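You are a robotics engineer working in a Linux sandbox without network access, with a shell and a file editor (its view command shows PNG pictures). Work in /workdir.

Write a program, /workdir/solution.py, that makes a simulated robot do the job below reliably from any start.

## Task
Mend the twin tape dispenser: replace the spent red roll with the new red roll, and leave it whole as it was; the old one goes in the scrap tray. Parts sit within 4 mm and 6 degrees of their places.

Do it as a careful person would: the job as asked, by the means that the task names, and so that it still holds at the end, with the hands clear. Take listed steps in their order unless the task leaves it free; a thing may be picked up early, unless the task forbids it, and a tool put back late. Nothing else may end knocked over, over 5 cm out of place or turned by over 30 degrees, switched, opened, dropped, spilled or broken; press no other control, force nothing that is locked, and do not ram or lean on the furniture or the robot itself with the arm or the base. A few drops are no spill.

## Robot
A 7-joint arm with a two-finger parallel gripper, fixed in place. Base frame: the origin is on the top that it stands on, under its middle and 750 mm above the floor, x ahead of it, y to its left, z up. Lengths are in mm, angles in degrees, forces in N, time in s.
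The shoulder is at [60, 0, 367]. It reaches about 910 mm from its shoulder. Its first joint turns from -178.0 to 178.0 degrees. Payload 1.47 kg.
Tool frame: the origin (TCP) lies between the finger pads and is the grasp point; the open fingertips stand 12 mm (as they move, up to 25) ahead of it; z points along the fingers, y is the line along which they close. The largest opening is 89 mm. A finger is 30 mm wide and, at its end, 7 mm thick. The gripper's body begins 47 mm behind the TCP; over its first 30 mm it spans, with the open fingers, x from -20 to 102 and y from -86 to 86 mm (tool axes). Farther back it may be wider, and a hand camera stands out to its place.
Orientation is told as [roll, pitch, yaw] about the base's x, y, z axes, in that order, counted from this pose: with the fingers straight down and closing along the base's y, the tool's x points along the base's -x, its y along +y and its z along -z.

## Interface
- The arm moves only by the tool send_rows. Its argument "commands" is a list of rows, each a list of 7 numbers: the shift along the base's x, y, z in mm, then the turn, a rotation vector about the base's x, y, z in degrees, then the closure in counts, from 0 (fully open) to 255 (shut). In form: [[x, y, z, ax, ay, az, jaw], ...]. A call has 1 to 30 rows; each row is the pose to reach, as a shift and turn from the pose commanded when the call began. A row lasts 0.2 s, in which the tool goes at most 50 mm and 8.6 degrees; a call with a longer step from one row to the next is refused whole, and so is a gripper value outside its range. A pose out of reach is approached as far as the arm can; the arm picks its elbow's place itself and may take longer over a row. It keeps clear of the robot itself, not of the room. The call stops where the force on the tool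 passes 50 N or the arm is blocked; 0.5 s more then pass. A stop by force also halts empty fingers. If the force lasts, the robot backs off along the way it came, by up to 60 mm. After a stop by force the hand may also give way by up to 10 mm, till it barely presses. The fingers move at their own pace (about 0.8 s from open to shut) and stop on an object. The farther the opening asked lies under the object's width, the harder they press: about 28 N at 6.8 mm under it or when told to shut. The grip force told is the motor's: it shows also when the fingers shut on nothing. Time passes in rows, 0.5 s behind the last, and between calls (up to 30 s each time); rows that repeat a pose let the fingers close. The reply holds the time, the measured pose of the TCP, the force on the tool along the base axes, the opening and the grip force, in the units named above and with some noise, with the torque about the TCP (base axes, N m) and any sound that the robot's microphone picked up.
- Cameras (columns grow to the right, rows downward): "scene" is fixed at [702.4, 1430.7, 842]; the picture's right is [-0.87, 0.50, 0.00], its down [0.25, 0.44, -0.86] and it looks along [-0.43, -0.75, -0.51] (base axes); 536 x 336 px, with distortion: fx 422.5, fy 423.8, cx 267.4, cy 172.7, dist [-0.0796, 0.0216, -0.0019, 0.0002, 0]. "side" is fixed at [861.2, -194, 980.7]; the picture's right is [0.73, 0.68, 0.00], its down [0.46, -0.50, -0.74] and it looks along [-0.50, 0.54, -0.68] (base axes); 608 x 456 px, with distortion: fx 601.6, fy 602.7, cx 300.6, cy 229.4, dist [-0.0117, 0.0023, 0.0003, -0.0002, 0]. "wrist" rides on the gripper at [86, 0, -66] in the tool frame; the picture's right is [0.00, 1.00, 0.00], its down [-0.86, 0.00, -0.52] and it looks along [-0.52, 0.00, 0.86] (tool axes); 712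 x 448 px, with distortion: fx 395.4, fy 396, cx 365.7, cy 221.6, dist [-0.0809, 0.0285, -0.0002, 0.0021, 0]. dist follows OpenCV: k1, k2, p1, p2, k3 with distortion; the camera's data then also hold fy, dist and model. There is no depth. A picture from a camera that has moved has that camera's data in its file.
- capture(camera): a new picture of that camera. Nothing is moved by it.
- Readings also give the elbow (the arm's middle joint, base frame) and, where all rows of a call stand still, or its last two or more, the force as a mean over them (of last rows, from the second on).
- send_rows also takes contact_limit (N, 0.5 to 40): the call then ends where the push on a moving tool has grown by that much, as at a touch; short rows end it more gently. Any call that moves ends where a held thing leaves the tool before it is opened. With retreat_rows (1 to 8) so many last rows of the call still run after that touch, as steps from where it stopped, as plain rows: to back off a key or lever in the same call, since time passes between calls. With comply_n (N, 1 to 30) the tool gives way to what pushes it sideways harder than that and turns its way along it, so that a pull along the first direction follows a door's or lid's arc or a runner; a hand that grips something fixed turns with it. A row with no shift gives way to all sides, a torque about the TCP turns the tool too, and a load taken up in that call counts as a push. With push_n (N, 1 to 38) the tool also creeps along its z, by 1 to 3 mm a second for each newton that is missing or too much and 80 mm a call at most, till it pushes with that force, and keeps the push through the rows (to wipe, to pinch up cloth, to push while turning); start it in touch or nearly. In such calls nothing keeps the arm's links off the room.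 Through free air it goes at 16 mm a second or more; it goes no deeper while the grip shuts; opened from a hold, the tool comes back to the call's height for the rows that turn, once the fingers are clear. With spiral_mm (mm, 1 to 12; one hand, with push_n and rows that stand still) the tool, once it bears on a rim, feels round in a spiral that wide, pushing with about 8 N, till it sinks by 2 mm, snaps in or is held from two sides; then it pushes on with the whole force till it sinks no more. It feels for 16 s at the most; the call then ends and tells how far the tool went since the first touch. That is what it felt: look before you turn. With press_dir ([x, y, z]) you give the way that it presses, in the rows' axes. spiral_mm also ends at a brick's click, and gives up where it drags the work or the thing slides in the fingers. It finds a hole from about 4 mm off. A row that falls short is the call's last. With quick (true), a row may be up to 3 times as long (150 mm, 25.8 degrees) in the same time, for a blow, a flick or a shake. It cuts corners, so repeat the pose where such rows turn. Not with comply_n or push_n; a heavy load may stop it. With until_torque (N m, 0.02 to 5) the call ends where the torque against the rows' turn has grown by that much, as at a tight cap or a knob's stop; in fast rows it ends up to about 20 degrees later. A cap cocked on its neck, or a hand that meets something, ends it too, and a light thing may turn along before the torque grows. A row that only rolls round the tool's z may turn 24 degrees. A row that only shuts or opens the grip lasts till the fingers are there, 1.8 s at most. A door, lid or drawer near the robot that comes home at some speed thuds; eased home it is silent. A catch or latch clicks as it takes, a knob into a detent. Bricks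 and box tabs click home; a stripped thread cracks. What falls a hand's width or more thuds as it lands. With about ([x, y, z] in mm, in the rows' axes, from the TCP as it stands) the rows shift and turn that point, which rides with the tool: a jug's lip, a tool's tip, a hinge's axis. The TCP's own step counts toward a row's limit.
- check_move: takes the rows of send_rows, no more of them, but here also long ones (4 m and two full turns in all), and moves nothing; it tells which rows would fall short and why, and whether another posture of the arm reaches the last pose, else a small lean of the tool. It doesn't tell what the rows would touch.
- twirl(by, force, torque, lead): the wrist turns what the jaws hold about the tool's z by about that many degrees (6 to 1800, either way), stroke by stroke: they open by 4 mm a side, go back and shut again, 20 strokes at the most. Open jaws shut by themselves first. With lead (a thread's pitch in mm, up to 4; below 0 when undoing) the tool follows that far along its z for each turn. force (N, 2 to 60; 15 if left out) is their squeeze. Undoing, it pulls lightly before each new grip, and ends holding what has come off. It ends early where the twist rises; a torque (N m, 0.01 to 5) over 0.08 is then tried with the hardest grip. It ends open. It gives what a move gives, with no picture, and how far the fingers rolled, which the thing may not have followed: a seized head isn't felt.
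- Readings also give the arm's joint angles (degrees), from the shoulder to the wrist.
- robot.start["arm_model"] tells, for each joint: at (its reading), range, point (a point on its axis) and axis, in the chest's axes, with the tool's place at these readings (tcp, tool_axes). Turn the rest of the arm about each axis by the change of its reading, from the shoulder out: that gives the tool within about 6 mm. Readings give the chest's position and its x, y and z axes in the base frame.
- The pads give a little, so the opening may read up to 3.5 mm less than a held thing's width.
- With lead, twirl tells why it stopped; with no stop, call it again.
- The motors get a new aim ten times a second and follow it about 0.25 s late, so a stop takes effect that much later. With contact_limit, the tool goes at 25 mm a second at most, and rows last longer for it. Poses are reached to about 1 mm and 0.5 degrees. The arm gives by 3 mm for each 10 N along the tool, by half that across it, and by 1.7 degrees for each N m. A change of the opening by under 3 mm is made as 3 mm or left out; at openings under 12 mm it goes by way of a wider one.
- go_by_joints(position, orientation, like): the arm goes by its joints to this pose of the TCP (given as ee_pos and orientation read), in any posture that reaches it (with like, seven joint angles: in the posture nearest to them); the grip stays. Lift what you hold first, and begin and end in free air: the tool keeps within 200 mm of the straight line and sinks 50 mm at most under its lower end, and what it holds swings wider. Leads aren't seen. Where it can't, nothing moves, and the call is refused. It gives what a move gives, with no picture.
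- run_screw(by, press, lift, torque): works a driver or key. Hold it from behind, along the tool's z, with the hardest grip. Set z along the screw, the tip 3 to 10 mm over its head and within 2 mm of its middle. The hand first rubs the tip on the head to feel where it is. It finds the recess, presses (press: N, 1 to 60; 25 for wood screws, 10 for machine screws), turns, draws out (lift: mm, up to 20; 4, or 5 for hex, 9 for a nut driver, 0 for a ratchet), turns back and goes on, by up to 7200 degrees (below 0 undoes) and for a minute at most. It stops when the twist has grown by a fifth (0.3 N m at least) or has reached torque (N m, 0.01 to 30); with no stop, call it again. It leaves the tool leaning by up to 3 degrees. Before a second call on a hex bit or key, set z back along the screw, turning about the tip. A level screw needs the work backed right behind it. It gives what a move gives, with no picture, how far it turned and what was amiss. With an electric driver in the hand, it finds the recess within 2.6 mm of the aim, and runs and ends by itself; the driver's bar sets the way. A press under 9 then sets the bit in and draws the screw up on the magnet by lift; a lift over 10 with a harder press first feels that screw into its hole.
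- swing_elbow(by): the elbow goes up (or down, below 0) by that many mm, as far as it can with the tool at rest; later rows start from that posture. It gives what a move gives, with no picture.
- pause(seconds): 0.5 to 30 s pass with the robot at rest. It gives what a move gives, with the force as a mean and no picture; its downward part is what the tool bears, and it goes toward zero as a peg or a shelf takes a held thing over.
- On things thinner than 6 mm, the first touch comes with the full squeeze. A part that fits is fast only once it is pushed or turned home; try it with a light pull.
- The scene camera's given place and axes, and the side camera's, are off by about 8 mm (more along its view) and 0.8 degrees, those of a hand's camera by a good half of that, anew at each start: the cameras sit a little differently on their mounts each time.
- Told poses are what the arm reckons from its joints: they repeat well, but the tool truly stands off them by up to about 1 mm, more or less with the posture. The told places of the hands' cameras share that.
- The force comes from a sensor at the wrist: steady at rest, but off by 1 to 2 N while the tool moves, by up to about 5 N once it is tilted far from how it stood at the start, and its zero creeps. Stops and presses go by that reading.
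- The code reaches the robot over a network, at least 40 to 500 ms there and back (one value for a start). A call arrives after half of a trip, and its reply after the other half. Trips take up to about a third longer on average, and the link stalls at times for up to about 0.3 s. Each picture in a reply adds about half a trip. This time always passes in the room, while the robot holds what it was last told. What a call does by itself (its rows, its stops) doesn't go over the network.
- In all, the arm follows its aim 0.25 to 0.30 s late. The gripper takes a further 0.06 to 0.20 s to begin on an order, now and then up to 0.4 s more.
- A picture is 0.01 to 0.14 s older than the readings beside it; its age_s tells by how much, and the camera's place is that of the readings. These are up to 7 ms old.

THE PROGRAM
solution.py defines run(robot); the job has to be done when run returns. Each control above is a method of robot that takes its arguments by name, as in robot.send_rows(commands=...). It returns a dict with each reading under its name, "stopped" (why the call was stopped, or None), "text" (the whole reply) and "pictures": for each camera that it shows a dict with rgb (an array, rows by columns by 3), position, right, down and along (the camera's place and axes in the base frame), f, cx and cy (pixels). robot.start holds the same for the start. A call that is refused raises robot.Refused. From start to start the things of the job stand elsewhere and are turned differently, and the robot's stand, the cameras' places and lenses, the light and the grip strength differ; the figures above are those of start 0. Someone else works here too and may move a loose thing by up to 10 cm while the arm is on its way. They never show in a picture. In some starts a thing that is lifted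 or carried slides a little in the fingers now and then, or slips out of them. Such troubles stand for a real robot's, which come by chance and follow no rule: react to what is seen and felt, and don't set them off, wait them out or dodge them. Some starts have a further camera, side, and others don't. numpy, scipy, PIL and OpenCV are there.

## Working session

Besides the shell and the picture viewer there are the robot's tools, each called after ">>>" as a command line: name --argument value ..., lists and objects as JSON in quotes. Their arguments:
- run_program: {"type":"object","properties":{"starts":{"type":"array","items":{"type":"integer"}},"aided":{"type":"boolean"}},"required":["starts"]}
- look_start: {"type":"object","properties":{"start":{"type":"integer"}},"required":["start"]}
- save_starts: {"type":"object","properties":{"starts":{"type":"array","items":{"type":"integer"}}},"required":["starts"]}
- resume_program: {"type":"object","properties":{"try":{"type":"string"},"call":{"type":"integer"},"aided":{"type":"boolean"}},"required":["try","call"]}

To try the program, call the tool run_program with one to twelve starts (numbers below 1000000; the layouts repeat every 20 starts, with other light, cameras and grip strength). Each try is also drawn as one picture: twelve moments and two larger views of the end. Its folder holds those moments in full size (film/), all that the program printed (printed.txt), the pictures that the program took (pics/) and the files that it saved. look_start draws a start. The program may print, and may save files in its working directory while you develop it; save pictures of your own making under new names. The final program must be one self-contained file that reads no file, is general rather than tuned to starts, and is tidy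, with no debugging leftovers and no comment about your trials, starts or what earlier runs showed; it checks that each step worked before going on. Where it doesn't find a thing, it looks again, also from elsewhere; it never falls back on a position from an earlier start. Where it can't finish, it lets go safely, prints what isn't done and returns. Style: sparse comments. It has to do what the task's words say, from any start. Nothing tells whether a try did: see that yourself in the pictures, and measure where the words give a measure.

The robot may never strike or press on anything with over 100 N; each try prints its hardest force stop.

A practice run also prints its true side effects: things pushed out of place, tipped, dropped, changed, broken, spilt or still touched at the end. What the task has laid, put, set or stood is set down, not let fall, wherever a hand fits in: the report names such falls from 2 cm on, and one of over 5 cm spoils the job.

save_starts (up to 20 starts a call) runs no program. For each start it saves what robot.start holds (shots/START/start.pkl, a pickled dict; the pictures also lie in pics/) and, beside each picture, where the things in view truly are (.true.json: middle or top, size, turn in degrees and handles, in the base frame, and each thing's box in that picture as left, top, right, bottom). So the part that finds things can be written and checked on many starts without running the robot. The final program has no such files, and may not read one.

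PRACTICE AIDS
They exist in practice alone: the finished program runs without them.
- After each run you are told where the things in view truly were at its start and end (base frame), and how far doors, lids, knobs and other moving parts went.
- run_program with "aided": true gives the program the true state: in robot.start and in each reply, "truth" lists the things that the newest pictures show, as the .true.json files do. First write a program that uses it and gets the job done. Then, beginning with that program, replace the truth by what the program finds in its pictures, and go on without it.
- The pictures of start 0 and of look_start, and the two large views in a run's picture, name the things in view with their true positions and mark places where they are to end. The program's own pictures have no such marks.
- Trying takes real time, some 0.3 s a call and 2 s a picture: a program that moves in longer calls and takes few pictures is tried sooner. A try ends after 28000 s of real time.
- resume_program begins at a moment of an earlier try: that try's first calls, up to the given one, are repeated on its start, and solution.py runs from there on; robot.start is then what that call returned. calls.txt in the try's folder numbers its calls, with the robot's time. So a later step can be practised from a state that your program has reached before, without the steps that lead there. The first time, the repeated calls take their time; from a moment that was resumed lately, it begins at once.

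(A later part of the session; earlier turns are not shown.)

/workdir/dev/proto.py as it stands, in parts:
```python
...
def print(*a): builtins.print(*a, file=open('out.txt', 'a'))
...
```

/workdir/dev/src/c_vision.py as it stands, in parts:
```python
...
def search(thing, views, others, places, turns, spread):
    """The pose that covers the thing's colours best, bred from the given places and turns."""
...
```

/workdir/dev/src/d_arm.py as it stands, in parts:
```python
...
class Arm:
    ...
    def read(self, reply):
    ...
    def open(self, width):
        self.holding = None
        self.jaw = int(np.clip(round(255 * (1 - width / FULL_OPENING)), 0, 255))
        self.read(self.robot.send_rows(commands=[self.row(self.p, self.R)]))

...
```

```bash
cd /workdir; python3 - <<'E'
import glob,re,os
for part in ('HOOD','CLIP'):
    ok=[];rej=[]
    for f in sorted(glob.glob('runs/0[3-6]*/out.txt')):
        n=f.split('/')[1]
        if not '037'<=n[:3]<'065': continue
        t=open(f).read(); m=re.search(r'REFIT_%s.*?(?=\n[A-Z_]+ \d|\Z)'%part,t,re.S)
        if not m: continue
        L=[l for l in m.group(0).split('\n') if re.search('feel True|press |check_hold| take ',l)]
        on=False
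        for a,b in zip(L,L[1:]):
            if 'check_hold' in a: on=True
            if ' take ' in a: on=False
            if on and 'feel True' in a:
                g=float(re.search(r'short \[([^\]]*)\]',a).group(1).split()[2])-3
                (ok if 'press True' in b else rej).append((round(g,1),n[9:]))
    print(part,'pressed',[g for g,_ in sorted(ok)],sorted(ok)[-6:]); print('  rejected',[g for g,_ in sorted(rej) if g<12])
E
```

```text
HOOD pressed [-0.1, 0.3, 0.5, 0.5, 0.6, 0.6, 0.7, 0.7, 0.7, 0.8, 0.8, 0.8, 0.8, 0.9, 0.9, 0.9, 0.9, 0.9, 0.9, 1.0, 1.1, 1.1, 1.1, 1.1, 1.2, 1.2, 1.2, 1.2, 1.2, 1.3, 1.3, 1.3, 1.3, 1.4, 1.5, 1.5, 1.5, 1.5, 1.5, 1.5, 1.6, 1.6, 1.6, 1.6, 1.6, 1.6, 1.7, 1.7, 1.7, 1.7, 1.7, 1.7, 1.8, 1.8, 1.8, 1.9, 1.9, 1.9, 2.0, 2.0, 2.2, 2.3, 2.4, 2.4, 2.5, 2.5, 2.9, 3.1, 3.1] [(2.4, '299'), (2.5, '149'), (2.5, '174'), (2.9, '284'), (3.1, '200'), (3.1, '306')]
  rejected [3.5, 3.5, 3.5, 3.7, 3.7, 3.8, 3.9, 3.9, 4.0, 4.1, 4.1, 4.1, 4.1, 4.2, 4.2, 4.2, 4.2, 4.2, 4.3, 4.4, 4.4, 4.5, 4.5, 4.5, 4.5, 4.5, 4.5, 4.5, 4.6, 4.6, 4.6, 4.7, 4.7, 4.7, 4.7, 4.8, 4.8, 4.8, 4.9, 4.9, 4.9, 4.9, 4.9, 4.9, 4.9, 5.0, 5.0, 5.0, 5.0, 5.0, 5.0, 5.1, 5.1, 5.1, 5.1, 5.1, 5.1, 5.1, 5.1, 5.1, 5.2, 5.2, 5.2, 5.2, 5.2, 5.3, 5.3, 5.3, 5.3, 5.3, 5.3, 5.3, 5.3, 5.4, 5.4, 5.4, 5.4, 5.4, 5.4, 5.5, 5.5, 5.5, 5.5, 5.5, 5.5, 5.6, 5.7, 5.7, 5.8, 6.1, 6.2, 6.3, 6.4, 6.5, 6.5, 6.6, 6.8, 6.8, 6.8, 6.9, 7.0, 7.0, 7.0, 7.2, 7.2, 7.3, 7.4, 7.5, 7.5, 7.6, 7.7, 7.8, 7.8, 7.9, 7.9, 7.9, 8.3, 8.5, 8.6, 8.7, 8.9, 9.1, 9.2, 9.3, 9.5, 9.5, 9.7, 9.8, 9.9, 9.9, 9.9, 10.0, 10.2, 10.2, 10.6, 10.7, 10.9, 10.9, 10.9, 11.0, 11.2, 11.3, 11.3, 11.4, 11.5]
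CLIP pressed [-0.6, -0.2, -0.2, -0.2, -0.1, -0.1, -0.1, 0.2, 0.2, 0.2, 0.3, 0.3, 0.3, 0.5, 0.5, 0.5, 0.5, 0.5, 0.6, 0.7, 0.7, 0.7, 0.7, 0.8, 0.8, 0.8, 0.9, 0.9, 0.9, 0.9, 0.9, 0.9, 1.0, 1.0, 1.0, 1.0, 1.0, 1.1, 1.1, 1.1, 1.1, 1.1, 1.2, 1.2, 1.2, 1.2, 1.2, 1.2, 1.2, 1.2, 1.2, 1.3, 1.3, 1.3, 1.3, 1.4, 1.4, 1.4, 1.4, 1.5, 1.5, 1.5, 1.5, 1.6, 1.6, 1.6, 1.6, 1.8, 1.9, 2.1, 2.3, 3.1, 3.2] [(1.8, '154'), (1.9, '299'), (2.1, '288'), (2.3, '141'), (3.1, '258'), (3.2, '254')]
  rejected [1.0, 6.7, 8.1, 8.5, 8.7, 8.8, 8.9, 9.0, 9.1, 9.1, 9.2, 9.2, 9.2, 9.3, 9.3, 9.6, 9.8]
```

```bash
cd /workdir && wc -l dev/src/*.py && cat dev/src/d_arm.py
```

```text
   66 dev/src/a_head.py
  188 dev/src/b_shapes.py
  239 dev/src/c_vision.py
  196 dev/src/d_arm.py
  457 dev/src/e_bench.py
  387 dev/src/f_job.py
 1533 total
# ---------------------------------------------------------------- arm

class Kinematics:
    """The arm's model, used to choose postures that keep the elbow up and the joints off their ends."""

    def __init__(self, start):
        model = start["arm_model"]
        chest, origin = np.array(start["chest axes"]).T, np.array(start["chest position"])
        self.zero, self.range = np.array(model["at"]), np.array(model["range"])
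        self.points = np.array(model["point"]) @ chest.T + origin
        self.axes = unit(np.array(model["axis"]) @ chest.T)
        self.tcp, self.tool = chest @ model["tcp"] + origin, chest @ np.array(model["tool_axes"]).T

    def forward(self, q):
        """The hand's place and axes, and the Jacobian."""
        R, t, axes, points = np.eye(3), np.zeros(3), [], []
        for axis, point, T in zip(self.axes, self.points, turn(self.axes * (q - self.zero)[:, None])):
            axes.append(R @ axis)
            points.append(R @ point + t)
            R, t = R @ T, t + R @ (point - T @ point)
        p, axes = R @ self.tcp + t, np.array(axes)
        return p, R @ self.tool, np.vstack([np.radians(np.cross(axes, p - np.array(points)).T), 4 * axes.T])

    def inverse(self, p, R, q, kept=None):
        """Joint angles near q that reach a pose, with one joint kept if wished, or None."""
        q, free = np.array(q, float), [i for i in range(7) if i != kept]
        for _ in range(80):
            p1, R1, J = self.forward(q)
            error = np.r_[p - p1, 4 * turn_vector(R @ R1.T)]
            if np.linalg.norm(error) < 0.05:
                return q
            J = J[:, free]
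            step = J.T @ np.linalg.solve(J @ J.T + 0.01 * np.eye(6), error)
            q[free] += step * min(1, 8 / np.abs(step).max())
        return None

    def posture(self, p, R):
        """The cost of the best joint angles for a pose, infinite if there are none, and the angles."""
        heading = bearing(p - R[:, 2] * WRIST_LENGTH - self.points[0])
        spin, middle = wrap(heading - bearing(R[:, 1]) - 90), self.range.mean(axis=1)
        best_cost, best = np.inf, None
        for third in (0, 10, -10, 20, -20, 30, -30, 45, -45):
            for wrist in (50, -30):
                if best_cost <= abs(third):
                    return best_cost, best
                q = self.inverse(p, R, [heading, 20, third, 110, 0, wrist, spin], kept=2)
                if q is None:
                    continue
                q = wrap(q - middle) + middle
                room = np.minimum(q - self.range[:, 0], self.range[:, 1] - q)
                cost = (abs(third) + 4 * max(0, 20 - room[6]) + 2 * max(0, abs(q[4]) - 95)
                        + 5 * max(0, q[3] - 165) + 80 * (q[5] < 5))
                if room.min() > 1 and cost < best_cost:
                    best_cost, best = cost, q
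        return best_cost, best

    def legs(self, q0, q1, depth=0):
        """Postures on the way to q1, close enough together for the hand to go nearly straight."""
        path = np.array([self.forward(q)[0] for q in np.linspace(q0, q1, 11)])
        off = path - np.linspace(path[0], path[-1], 11)
        straight = min(path[0, 2], path[-1, 2]) - path[:, 2].min() < 10 and off[:, 2].min() > -25
        if depth > 2 or straight and np.linalg.norm(off, axis=1).max() < 50 and np.abs(q1 - q0).max() < 140:
            return [q1]
        halfway = (q0 + q1) / 2
        q = self.inverse((path[0] + path[-1]) / 2, self.forward(halfway)[1], halfway)
        if q is None or (q < self.range[:, 0]).any() or (q > self.range[:, 1]).any():
            q = halfway
        return self.legs(q0, q, depth + 1) + self.legs(q, q1, depth + 1)


class Arm:
    """Moves and feels. p and R are the pose commanded; pos and rot are the pose read."""

    def __init__(self, robot):
        self.robot, self.kinematics = robot, Kinematics(robot.start)
        self.jaw, self.holding, self.heard = 0, None, ""
        self.read(robot.start)
        self.p, self.R = self.pos, self.rot

    def read(self, reply):
        self.pos, self.force = np.array(reply["ee_pos"], float), np.array(reply["ft_force"], float)
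        self.rot = Rotation.from_euler("xyz", reply["orientation"], degrees=True).as_matrix() @ FINGERS_DOWN
        self.width, self.joints = reply["grip_width"], np.array(reply["joint angles"], float)
        self.heard += "".join(line for line in reply["text"].splitlines() if line.startswith("heard"))
        if "now the measured one" in reply["text"]:
            self.p, self.R = self.pos, self.rot
        if self.holding and self.width < self.holding - 5:
            self.holding = None
            self.halt("the part slipped out of the fingers")
        return reply

    def halt(self, why, kind=Trouble):
        self.p, self.R = self.pos, self.rot
        raise kind(why)

    def row(self, p, R):
        return [*map(float, p - self.p), *map(float, turn_vector(R @ self.R.T)), self.jaw]

    def move(self, p, R=None, step=40, limit=None):
        """Go straight to a pose. With a limit, stop at a touch of that force and tell if one came."""
        R = self.R if R is None else R
        start, R0, rotation = self.p, self.R, turn_vector(R @ self.R.T)
        count = int(max(np.linalg.norm(p - start) / step, np.linalg.norm(rotation) / 7.5)) + 1
        poses = [(start + (p - start) * k, turn(rotation * k) @ R0) for k in np.linspace(0, 1, count + 1)[1:]]
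        guard = {"contact_limit": limit} if limit else {}
        for i in range(0, count, 30):
            part = poses[i:i + 30]
            reply = self.read(self.robot.send_rows(commands=[self.row(*pose) for pose in part], **guard))
            if limit and "changed by as much" in (reply["stopped"] or ""):
                way = unit(p - start)
                self.p = self.p + way * ((self.pos - self.p) @ way)
                return True
            if "out of reach" in reply["text"]:
                self.halt("a pose is out of reach", OutOfReach)
            if reply["stopped"]:
                self.halt(reply["stopped"])
            self.p, self.R = part[-1]
        return False

    def shift(self, by, **how):
        return self.move(self.p + by, **how)

    def feel(self, p, step=2):
        """Creep to a place; true if something was touched on the way."""
        return self.shift(p - self.pos, step=step, limit=3.5)

    def lift(self, height, back=0, step=12):
        """Draw the hand up and back, veering toward the middle of its range if it comes to a limit."""
        goal, R = self.p + UP * height - self.R[:, 2] * back, self.R
        wrist = (goal - R[:, 2] * WRIST_LENGTH) * [1, 1, 0]
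        try:
            self.move(goal, step=step)
        except OutOfReach:
            self.move(goal + unit(wrist) * np.sign(450 - np.linalg.norm(wrist)) * 30, R, step=12)

    def reaches(self, p, R):
        text = self.robot.check_move(commands=[self.row(self.p, R), self.row(p, R)])["text"]
        return "every row is in reach" in text or "another posture of the arm reaches" in text

    def swing(self, q, p, R):
        """Go to a pose by the joints; false if the arm refused and went straight instead."""
        angles = Rotation.from_matrix(R @ FINGERS_DOWN).as_euler("xyz", degrees=True)
        try:
            reply = self.robot.go_by_joints(position=p.tolist(), orientation=angles.tolist(), like=q.tolist())
        except self.robot.Refused:
            if self.move(p, R, step=5, limit=10):
                self.halt("the hand met something on its way")
            return False
        if self.read(reply)["stopped"]:
            self.halt(reply["stopped"])
        self.p, self.R = p, R
        return True

    def open(self, width):
        self.holding = None
        self.jaw = int(np.clip(round(255 * (1 - width / FULL_OPENING)), 0, 255))
        self.read(self.robot.send_rows(commands=[self.row(self.p, self.R)]))

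    def shut_on(self, width):
        self.open(0)
        if -2.5 < self.width - width < 4.5:
            self.holding = self.width
        return bool(self.holding)

    def press(self, until, depth, most):
        """Push down in small steps, giving way sideways, till a sound is heard; then ease off.

        A part that gives way lands with about twice the push, so the push is kept to most newtons.
        """
        start, lead = self.pos[2], self.p - self.pos
        try:
            for _ in range(20):
                spare = most - self.force[2]
                if until in self.heard or spare < 1 or start - self.pos[2] > depth:
                    break
                self.shift(np.r_[np.clip(self.force[:2] * 0.12, -0.8, 0.8), -min(1.6, 0.3 * spare)], step=0.41)
            self.move(np.r_[(self.pos + lead)[:2], max(self.p[2], self.pos[2])])
        except Trouble:
            if until not in self.heard:
                raise
        return until in self.heard

    def pull_free(self):
        """Pull the held part out of its catch; true if it came."""
        home, idle = self.p, self.force[2]
        for steps, step in ((6, 1.7), (1, 14)):
            for _ in range(steps):
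                self.shift(UP * step)
                if "pop" in self.heard:
                    return True
            if self.force[2] > idle - 4:
                return True
            self.move(home, step=2)
        return False
```

```bash
cd /workdir && cat dev/src/e_bench.py
```

```text
# ---------------------------------------------------------------- finding, taking and putting

class Grip(namedtuple("Grip", "cost p R opening width then")):
    def dearer(self, by):
        return self._replace(cost=self.cost + by)


COST = attrgetter("cost")
AXES = np.array([pointing(az, rise) for rise in range(-90, 91, 22) for az in
                 np.linspace(0, 360, 1 + int(16 * np.cos(np.radians(rise))), endpoint=False)])
SPINS = turn(np.outer(np.arange(0, 180, 15), UP))
TIPPED = (SPINS[:, None] @ turn(np.outer((0, -35, 35), X))).reshape(-1, 3, 3)
FACES = (SPINS[:6, None] @ Rotation.create_group("O").as_matrix()).reshape(-1, 3, 3)
MOUNT_VIEWS = [((0, -96, 160), 90, 0), ((0, -70, 145), 60, 25), ((0, -40, 155), 0, 0),
               ((0, -10, 160), -90, -20), ((0, 0, 160), -90, 0)]
OVERVIEWS = [((-90, 20, 290), -90), ((-40, 50, 280), 0), ((130, 10, 290), -90),
             ((270, 10, 230), 0, 30), ((60, -10, 260), 60), ((-60, 130, 280), -30)]


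class Bench:
    """What is known of the things on the bench, and the skills to find and move them."""

    def __init__(self, robot):
        self.robot, self.arm = robot, Arm(robot)
        self.white, self.mount = None, np.zeros(6)
        self.dispenser, self.tray = Thing("dispenser", DISPENSER), Thing("tray", TRAY)
        self.hood, self.clip = Thing("hood", HOOD), Thing("clip", CLIP)
        self.spent, self.new = Thing("spent roll", SPENT_ROLL + SPOOL), Thing("new roll", NEW_ROLL)
        self.spool = Thing("spool", SPOOL)
        green_roll, green_clip = Thing("green roll", GREEN_ROLL), Thing("green clip", CLIP)
        self.seats = {self.hood: (HANDLE_SEAT, np.eye(3)), self.clip: (CLIP_SEAT, np.eye(3)),
                      self.spent: (AXLE_SEAT, pointing(180, 0)), green_roll: ((31, 20, 54), pointing(180, 0)),
                      green_clip: ((31, 20, 74), np.eye(3))}
        self.things = [self.dispenser, self.tray, self.new, self.spool, *self.seats]
        self.room = [Thing("stand", ROBOT_STAND, np.zeros(3))]
        self.frame = None
        self.held = self.in_hand = self.source = None
        self.tried = []

    def aim(self, az, lean=0.0):
        return self.dispenser.R @ aim(az, lean)

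    def others(self, *things):
        if self.held:
            self.held.p, self.held.R = self.arm.pos + self.arm.rot @ self.in_hand.p, self.arm.rot @ self.in_hand.R
        return [t for t in self.things if t.p is not None and t not in things]

    def look(self):
        picture = self.robot.capture(camera="wrist")["pictures"]["wrist"]
        if self.white is None and self.frame:
            self.white = white_of(picture["rgb"])
        fingers = Thing("fingers", finger_shape(self.arm.width), self.arm.pos, self.arm.rot)
        return View(picture, self.white, self.mount, [fingers, self.room[0]])

    def clearance(self, points, p, R, but=None):
        points = p + points @ R.T
        return min(t.gap(points) for t in self.others(self.held, but) + self.room)

    def route(self, p, R, levels, margin):
        """A swing toward a pose that starts and ends at least at these levels; None if it is not free."""
        arm, kinematics = self.arm, self.arm.kinematics
        points = hand_cloud(arm.width)
        if self.held:
            points = np.vstack([points, self.in_hand.p + cloud(self.held.shape) @ self.in_hand.R.T])
        start, end = (np.r_[q[:2], max(q[2], level)] for q, level in zip((arm.p, p), levels))
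        if min(self.clearance(points, start, arm.R), self.clearance(points, end, R)) < margin:
            return None
        q0, q1 = kinematics.inverse(start, arm.R, arm.joints), kinematics.posture(end, R)[1]
        if q0 is None or q1 is None:
            return None
        legs = [q0] + kinematics.legs(q0, q1)
        way = [q for a, b in zip(legs, legs[1:]) for q in np.linspace(a, b, 9)[1:]]
        free = all(self.clearance(points, *kinematics.forward(q)[:2]) >= margin for q in way)
        return (start, end, legs) if free else None

    def travel(self, p, R, detours=3):
        """Go to a pose, over everything that is in the way. A held part is carried as low as may be."""
        arm = self.arm
        levels = min(arm.p[2], p[2]) + np.arange(0, 300, 20)
        for top in levels:
            if route := self.route(p, R, (top, top), 12):
                break
        else:
            raise Trouble("there is no free way for the hand")
        if self.held:
            lower = (self.route(p, R, (top, low), 18) for low in levels if p[2] - 20 < low < top)
            route = next(filter(None, lower), route)
        start, end, legs = route
        if start[2] > arm.p[2]:
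            arm.lift(start[2] - arm.p[2], step=25)
        for q in legs[1:-1]:
            if not arm.swing(q, *arm.kinematics.forward(q)[:2]):
                if not detours:
                    raise Trouble("the arm finds no way")
                return self.travel(p, R, detours - 1)
        arm.swing(legs[-1], end, R)
        if end[2] > p[2] and arm.move(p, step=5, limit=5):
            raise Trouble("the hand met something on its way down")

    def view_from(self, place, az, lean=0):
        self.travel(self.dispenser.at(*place), self.aim(az, lean))
        return self.look()

    def set_dispenser(self, p, R):
        self.dispenser.p, self.dispenser.R = np.r_[p[:2], 0], turn(UP * bearing(R[:, 0]))
        for thing, (place, axes) in self.seats.items():
            thing.p, thing.R = self.dispenser.at(*place), self.dispenser.R @ axes

    def guess_dispenser(self):
        """Find the dispenser roughly with the fixed cameras, or else by a sweep of the hand's."""
        views = [View(self.robot.capture(camera=name)["pictures"][name]) for name in self.robot.start["pictures"]]
        for heading in (60, 20, -20, -60, 100, None):
            merit, p, yaw = survey(views)
            if merit > 0.08:
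                self.set_dispenser(p, turn(UP * yaw))
                self.frame = self.dispenser.moved(self.dispenser.p)
                return
            if heading is not None:
                self.travel(turn(UP * heading) @ [430, 0, 420], aim(heading + 60))
                views.append(self.look())
        raise Trouble("the dispenser is not to be seen")

    def find_dispenser(self):
        shape = DISPENSER_SHUT if self.hood in self.seats else DISPENSER
        offsets = np.insert(np.mgrid[-96:97:16, -96:97:16].reshape(2, -1).T, 2, 0, axis=1)
        for place in ((20, -10, 300), (-50, 40, 330), (70, -60, 330)):
            views, others = [self.view_from(place, -90)], [self.held] if self.held else []
            guess = search(Thing("", shape), views, others, self.dispenser.p + offsets,
                           turn(np.outer(range(-24, 25, 8), UP)) @ self.dispenser.R, [8, 8, 0, 0, 0, 5])
            found, share = fit(self.dispenser.moved(guess.p, guess.R), views, others, [10, 10, 0.1, 0.1, 0.1, 8], 16)
            if share > 0.6:
                return self.set_dispenser(found.p, found.R)
        raise Trouble("the dispenser's marks are not to be seen")

    def calibrate(self):
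        """Measure how the camera sits on the hand, from the dispenser's marks seen from all round."""
        views = [self.view_from(*pose) for pose in MOUNT_VIEWS]
        found, share = fit(self.dispenser, views, [], [6, 6, 0.3, 0.1, 0.1, 2], 30, calibrate=True)
        if share < 0.7:
            self.mount[:] = 0
            raise Trouble("the views of the dispenser disagree")
        self.set_dispenser(found.p, found.R)
        self.frame = self.dispenser.moved(self.dispenser.p)
        self.room[1:] = [Thing("ground", GROUND, self.frame.p, self.frame.R),
                         Thing("leaflet", LEAFLET_ROOM, self.frame.at(0, 140, 0), self.frame.R @ turn(X * -24))]

    def check_dispenser(self, view):
        """Follow the dispenser's small slides; false if it is not where it was."""
        others = self.others(self.dispenser, self.hood)
        found, share = fit(self.dispenser, [view], others, [1.5, 1.5, 0.05, 0.02, 0.02, 1], 10)
        if view.camera()[1][2, 2] > -0.7:  # a grazing view is too vague to correct by
            return share > 0.4 and np.linalg.norm(found.p - self.dispenser.p) < 4
        if share > 0.5:
            self.set_dispenser(found.p, found.R)
        return share > 0.5

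    def measure_dispenser(self):
        for _ in range(2):
            view = self.view_from((0, 0, 170), -90)
            if self.check_dispenser(view):
                return view
            self.find_dispenser()
        raise Trouble("the dispenser does not stay put")

    def measure_tray(self):
        guess = self.tray
        if guess.p is None:
            guess = guess.moved(self.dispenser.at(*TRAY_PLACE), self.dispenser.R)
        offsets = np.insert(np.mgrid[-96:97:24, -96:97:24].reshape(2, -1).T, 2, 0, axis=1)
        for height, az in ((210, -90), (300, -60)):
            self.travel(guess.at(0, 10, height), self.aim(az))
            views, others = [self.look()], self.others(self.tray)
            rough = search(guess, views, others, guess.p + offsets, SPINS[:1] @ guess.R, [10, 10, 0, 0, 0, 10])
            for start in (guess, rough):
                found, share = fit(start, views, others, [5, 5, 0.1, 0.1, 0.1, 5], 16)
                if share > 0.45 and likeness(found, views, others) > 0.85:
                    self.tray.p, self.tray.R = found.p, found.R
                    return
        raise Trouble("the tray is not to be seen")

    def over_tray(self, thing):
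        return (np.abs((thing.p - self.tray.p) @ self.tray.R)[:2] < [42, 62]).all()

    def plausible(self, find):
        """Whether a find is at a likely height and is no drawing on the leaflet or edge of the dispenser."""
        if find.shape is HOOD and (find.axis[2] < 0.8 or self.dispenser.gap(find.p[None]) < 20):
            return False
        return -6 < find.squared().bottom < 95 and self.room[-1].gap(find.p[None]) > 0

    def spot(self, thing, views):
        """Look for a thing in some views, first where it was; gives the merit of the find, or 0."""
        others = self.others(thing)
        opaque = [t for t in others if t is not self.hood]
        turns = TIPPED if thing is self.hood else FACES if thing is self.clip else AXES

        def guesses():
            if thing.p is not None:
                yield thing
                yield search(thing, views, others, thing.p[None], np.tile(thing.R, (10, 1, 1)), [6, 6, 3, 14, 14, 14])
            for view in views:
                origin = view.camera()[0]
                for ray in patches(thing, view, opaque):
                    places = origin + np.outer((np.arange(10, 130, 13) - origin[2]) / ray[2], ray)
                    if (np.abs((places[2] - self.frame.at(50, 60, 0)) @ self.frame.R) < [400, 200, 99]).all():
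                        if thing is self.hood:
                            on_desk = origin + ray * (HANDLE_HEIGHT - origin[2]) / ray[2]
                            yield search(thing, views, others, on_desk[None], SPINS, [4, 4, 0, 0, 0, 10])
                        found = search(thing, views, others, places, turns, [4, 4, 5, 10, 10, 10])
                        yield found
                        if thing.shape[-1] is SPOOL[-1]:
                            yield found.moved(found.p, found.R @ turn(X * 180))

        best_merit, best = 0.62 - 0.05 * len(views), None
        for count, guess in enumerate(guesses()):
            found, merit = match(guess, views, others, [4, 4, 3, 6, 6, 6], 10)
            if merit > best_merit and self.plausible(found):
                best_merit, best = merit, found
            if best_merit > (0.75, 0.68, 1)[min(count, 2)]:
                break
        if best is None:
            return 0
        if thing in (self.hood, self.clip) and (best.R * thing.R)[:, :2].sum() < 0:
            best.R = best.R @ HALF_TURN
        square = best.squared()
        leans = thing is not self.hood and np.linalg.norm(turn_vector(square.R @ best.R.T)) > 6
        for rest, tilt, needed in ((square, 0.02, 0.85 if leans else 0.55), (best, 1, 0.55)):
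            levels = [TRAY_FLOOR] if self.over_tray(rest) else [0, BOARD_TOP] + [WELL_RIM] * (thing is self.new)
            level = min(levels, key=lambda z: abs(z - rest.bottom))
            if abs(level - rest.bottom) < 7:
                rest = rest.moved(rest.p + UP * (level - rest.bottom))
                found, merit = match(rest, views, others, [3, 3, 0.02, tilt, tilt, 3], 6)
                if merit > needed * best_merit:
                    best = found
                    break
        thing.p, thing.R = best.p, best.R
        return best_merit

    def views_of(self, p, az):
        """Two pictures of a place from above, taken side by side; none if there is no room."""
        points, posture = hand_cloud(self.arm.width), self.arm.kinematics.posture
        for lean, swerve in product((0, -18, -35), (0, 45, -45, 90, -90, 135, -135, 180)):
            R = self.aim(az + swerve, lean)
            places = [p + R @ [15, side, min(-115, p[2] - 150)] for side in (-35, 35)]
            if all(self.clearance(points, q, R) > 15 and posture(q, R)[0] < 80 for q in places):
                return [self.travel(q, R) or self.look() for q in places]
        return []

    def inspect(self, thing, az):
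        """Look closely at the place where a thing was, from a second side too if in doubt."""
        p, R, views = thing.p, thing.R, []
        for side in (az, 0 if az else -90):
            thing.p, thing.R = p, R
            views += self.views_of(p, side)
            merit = self.spot(thing, views) if views else 0
            if merit > 0.75:
                break
        return merit

    def find(self, thing, az=0):
        """Measure a loose thing from close by, after a search of the bench if it is not there."""
        overviews = iter(OVERVIEWS)
        for _ in range(5):
            was = thing.p
            if was is not None and self.inspect(thing, az):
                if np.linalg.norm((thing.p - was)[:2]) < 45:
                    return
                continue
            if not any(self.spot(thing, [self.view_from(*pose)]) for pose in overviews):
                break
        raise Trouble(f"the {thing.name} is not to be seen")

    def choose(self, thing, grips):
        """The cheapest grip that has room, is in reach and has not been tried, or None."""
        rated, clouds = [], {}
        for grip in grips:
            if grip.opening not in clouds:
                clouds[grip.opening] = hand_cloud(grip.opening)
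            points = clouds[grip.opening]
            tips = points[:, 2] > -5
            body = self.clearance(points[~tips], grip.p, grip.R, thing)
            room = min(body - 4, self.clearance(points[tips], grip.p, grip.R, thing))
            repeats = sum(np.linalg.norm(grip.p - p) < 15 and np.linalg.norm(turn_vector(grip.R @ R.T)) < 25
                          for p, R in self.tried)
            if room > -3 and repeats < 3:
                rated.append(grip.dearer(20 * max(0, 1.5 - room) + max(0, 25 - body) + 40 * repeats))
        posture = self.arm.kinematics.posture
        rated = [g.dearer(0.4 * posture(g.p, g.R)[0] + 0.01 * posture(g.p + UP * 70, g.R)[0] ** 2)
                 for g in sorted(rated, key=COST)[:25]]
        for grip in sorted(rated, key=COST):
            if grip.cost < np.inf and self.arm.reaches(grip.p - UP * 5, grip.R):
                return grip
        return None

    def drag_clear(self, thing):
        """Draw a thing away from what hems it in, with the fingertips on its top."""
        arm = self.arm
        ways = turn(np.outer(range(0, 360, 15), UP)) @ X
        low = np.r_[thing.p[:2], thing.bottom + 12]
        free = np.minimum(cast(self.others(thing) + self.room, low, ways)[0], 100) @ ways
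        way = unit(free + 200 * unit((self.frame.at(90, 20, 0) - low) * [1, 1, 0]))
        points = thing.p + cloud(thing.shape[:2]) @ thing.R.T
        top = points[points[:, 2] > points[:, 2].max() - 1].mean(axis=0)
        touches = []
        for az, (lean, edge) in product(range(0, 360, 45), ((0, 0), (25, -15))):
            R = aim(bearing(way) + az, lean)
            touches.append(Grip(lean + az % 180 / 9, top - R @ [edge, 0, fingertip(0)], R, 0, 0, None))
        if not (touch := self.choose(thing, touches)):
            return
        arm.open(0)
        self.travel(touch.p + UP * 25, touch.R)
        if arm.feel(touch.p - UP * 5):
            arm.shift(UP * -1)
            arm.shift(way * 22, step=2, limit=8)
        arm.lift(25, step=5)

    def take(self, thing, grips):
        """Grasp a thing at its known pose by the best of grips(thing), after a last look from close by."""
        arm = self.arm
        grip = self.choose(thing, grips(thing))
        if not grip:
            if thing not in self.seats:
                self.drag_clear(thing)
            raise Trouble(f"there is no room to take the {thing.name}")
        self.tried.append((grip.p, grip.R))
        off_overhang = (thing.p - np.clip(thing.p, OVERHANG.lo, OVERHANG.hi)) * [1, 1, 0]
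        way_out = unit(off_overhang) * max(0, thing.radius + 6 - np.linalg.norm(off_overhang))
        back = UP * 18 - grip.R[:, 2] * 20 + way_out / 3
        arm.open(grip.opening)
        self.travel(grip.p + back, grip.R)
        view, was, axes = self.look(), thing.p, grip.R.T @ thing.R
        if thing in self.seats:
            if not self.check_dispenser(view):
                raise Trouble("the dispenser has moved")
        else:
            found, merit = match(thing, [view], self.others(thing), [3, 3, 0.3, 0.3, 0.3, 3], 14)
            if merit < 0.4 or np.linalg.norm(found.p - was) > 5:
                raise Trouble(f"the {thing.name} has moved")
            shift, sight = found.p - was, unit(was - view.camera()[0])
            thing.p = was + (shift - sight * (shift @ sight)) * [1, 1, 0]
        p = grip.p + thing.p - was
        arm.shift(thing.p - was - (back - UP * back[2]) * 0.3)
        if arm.feel(p, step=3):
            if np.linalg.norm(arm.pos - p) > 3.5:
                raise Trouble(f"the fingers met something before the {thing.name}")
            arm.shift(UP * 0.7)
        arm.heard, pos = "", arm.pos
        if not arm.shut_on(grip.width):
            arm.open(grip.opening)
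            raise Trouble(f"the fingers missed the {thing.name}")
        self.held, self.in_hand = thing, thing.moved((thing.p - pos) @ grip.R * [1, 0, 1], axes)
        self.tried.pop()
        self.source = thing.p + way_out, grip.R
        if way_out.any():
            arm.lift(22)
            arm.shift(way_out, step=6)
        return grip

    def check_hold(self, view, play=(3, 0.1, 5, 0.5, 2, 0.5)):
        """Measure how far the held thing has slid in the fingers."""
        others, rot = self.others(self.held), self.arm.rot
        best_merit, upright = 0.1, aim(bearing(rot[:, 1]) + 90)
        for sag in (0, 6, 12):
            found, merit = match(self.held.moved(self.held.p - UP * sag), [view], others, play, 20, upright)
            merit *= 1 - sag / 100
            if merit > best_merit:
                best_merit, self.in_hand = merit, found.moved((found.p - self.arm.pos) @ rot, rot.T @ found.R)
            if best_merit > 0.7:
                break

    def hand_for(self, centre, R):
        return centre - R @ self.in_hand.p

    def rest_at(self, place, R):
        """Where the held thing's middle is when it rests on a place, with the hand's axes at R."""
        return place - UP * self.in_hand.moved(np.zeros(3), R @ self.in_hand.R).bottom

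    def release(self, spare=10):
        arm = self.arm
        self.others()
        self.held = None
        arm.open(arm.width + spare)
        arm.lift(12, back=28)

    def lower_onto(self, place, R, play=(3, 0.1, 5, 0.5, 2, 0.5)):
        """Set the held thing on a place, still holding it; false if something else is there."""
        self.travel(self.hand_for(self.rest_at(place, R), R) + UP * 35, R)
        self.check_hold(self.look(), play)
        p = self.hand_for(self.rest_at(place, R), R)
        self.arm.move(np.r_[p[:2], self.arm.p[2]])
        return self.arm.feel(p - UP * 12) and self.arm.pos[2] - p[2] < 8

    def feel_in(self, centre, slack, pattern, click):
        """Lower the held thing to its seat, feeling round where it stops too high; true if it got in.

        With click, it also has to snap in under that force, or else it stands on an edge.
        """
        arm = self.arm
        p, pattern, offset = self.hand_for(centre, arm.R), iter(pattern), np.zeros(3)
        for _ in range(14):
            arm.shift(np.r_[(p + offset - arm.pos)[:2], 0])
            idle, arm.heard = arm.force, ""
            arm.feel(p + offset - UP * 3)
            if arm.pos[2] - p[2] < slack:
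                if not click or arm.press("snap", 5.5, click):
                    return True
                slack = arm.pos[2] - p[2] - 1
            push = (arm.force - idle) * [1, 1, 0]
            arm.shift(UP * 5)
            if np.linalg.norm(push) > 1.5:
                offset = offset + unit(push) * 1.1
            elif (step := next(pattern, None)) is not None:
                offset = self.dispenser.R @ [*step, 0]
            else:
                break
        return False

    def insert(self, hover, slack, pattern, clicks=(0, 0, 0)):
        """Insert the held thing. hover() brings it over its seat, measures anew and gives the seat."""
        if not any(self.feel_in(hover(), slack, pattern[:count], click) for count, click in zip((2, 4, None), clicks)):
            raise Trouble(f"the {self.held.name} does not go in")

    def press_on(self, top, opening):
        """Press a part home with the fingertips, at a point on its top."""
        arm, p = self.arm, top + UP * fingertip(opening)
        arm.open(opening)
        self.travel(p + UP * 22, self.aim(0))
        arm.heard = ""
        snapped = arm.feel(p - UP * 10) and arm.press("snap", 9, 37)
        arm.lift(30, step=40)
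        return snapped or "snap" in arm.heard

    def recover(self):
        """Put back whatever is held and bring the hand clear."""
        arm = self.arm
        if self.held and not arm.holding:
            self.others()
            p, home = self.held.p, self.source[0]
            self.held.p = home if np.linalg.norm((p - home)[:2]) < 25 else np.r_[p[:2], 25]
            self.held = None
            arm.open(30)
            arm.read(self.robot.pause(seconds=1.5))
        if self.held:
            p, R = self.source
            if arm.p[2] < self.hand_for(p, R)[2] + 50:
                arm.lift(25, step=8)
            self.travel(self.hand_for(p, R) + UP * 35, R)
            self.let_go()
        elif arm.p[2] < 150:
            arm.lift(20, back=20)

    def let_go(self):
        """Set what is held down right where the hand is."""
        if self.held:
            self.arm.feel(self.arm.pos * [1, 1, 0], step=3)
            self.release()
```

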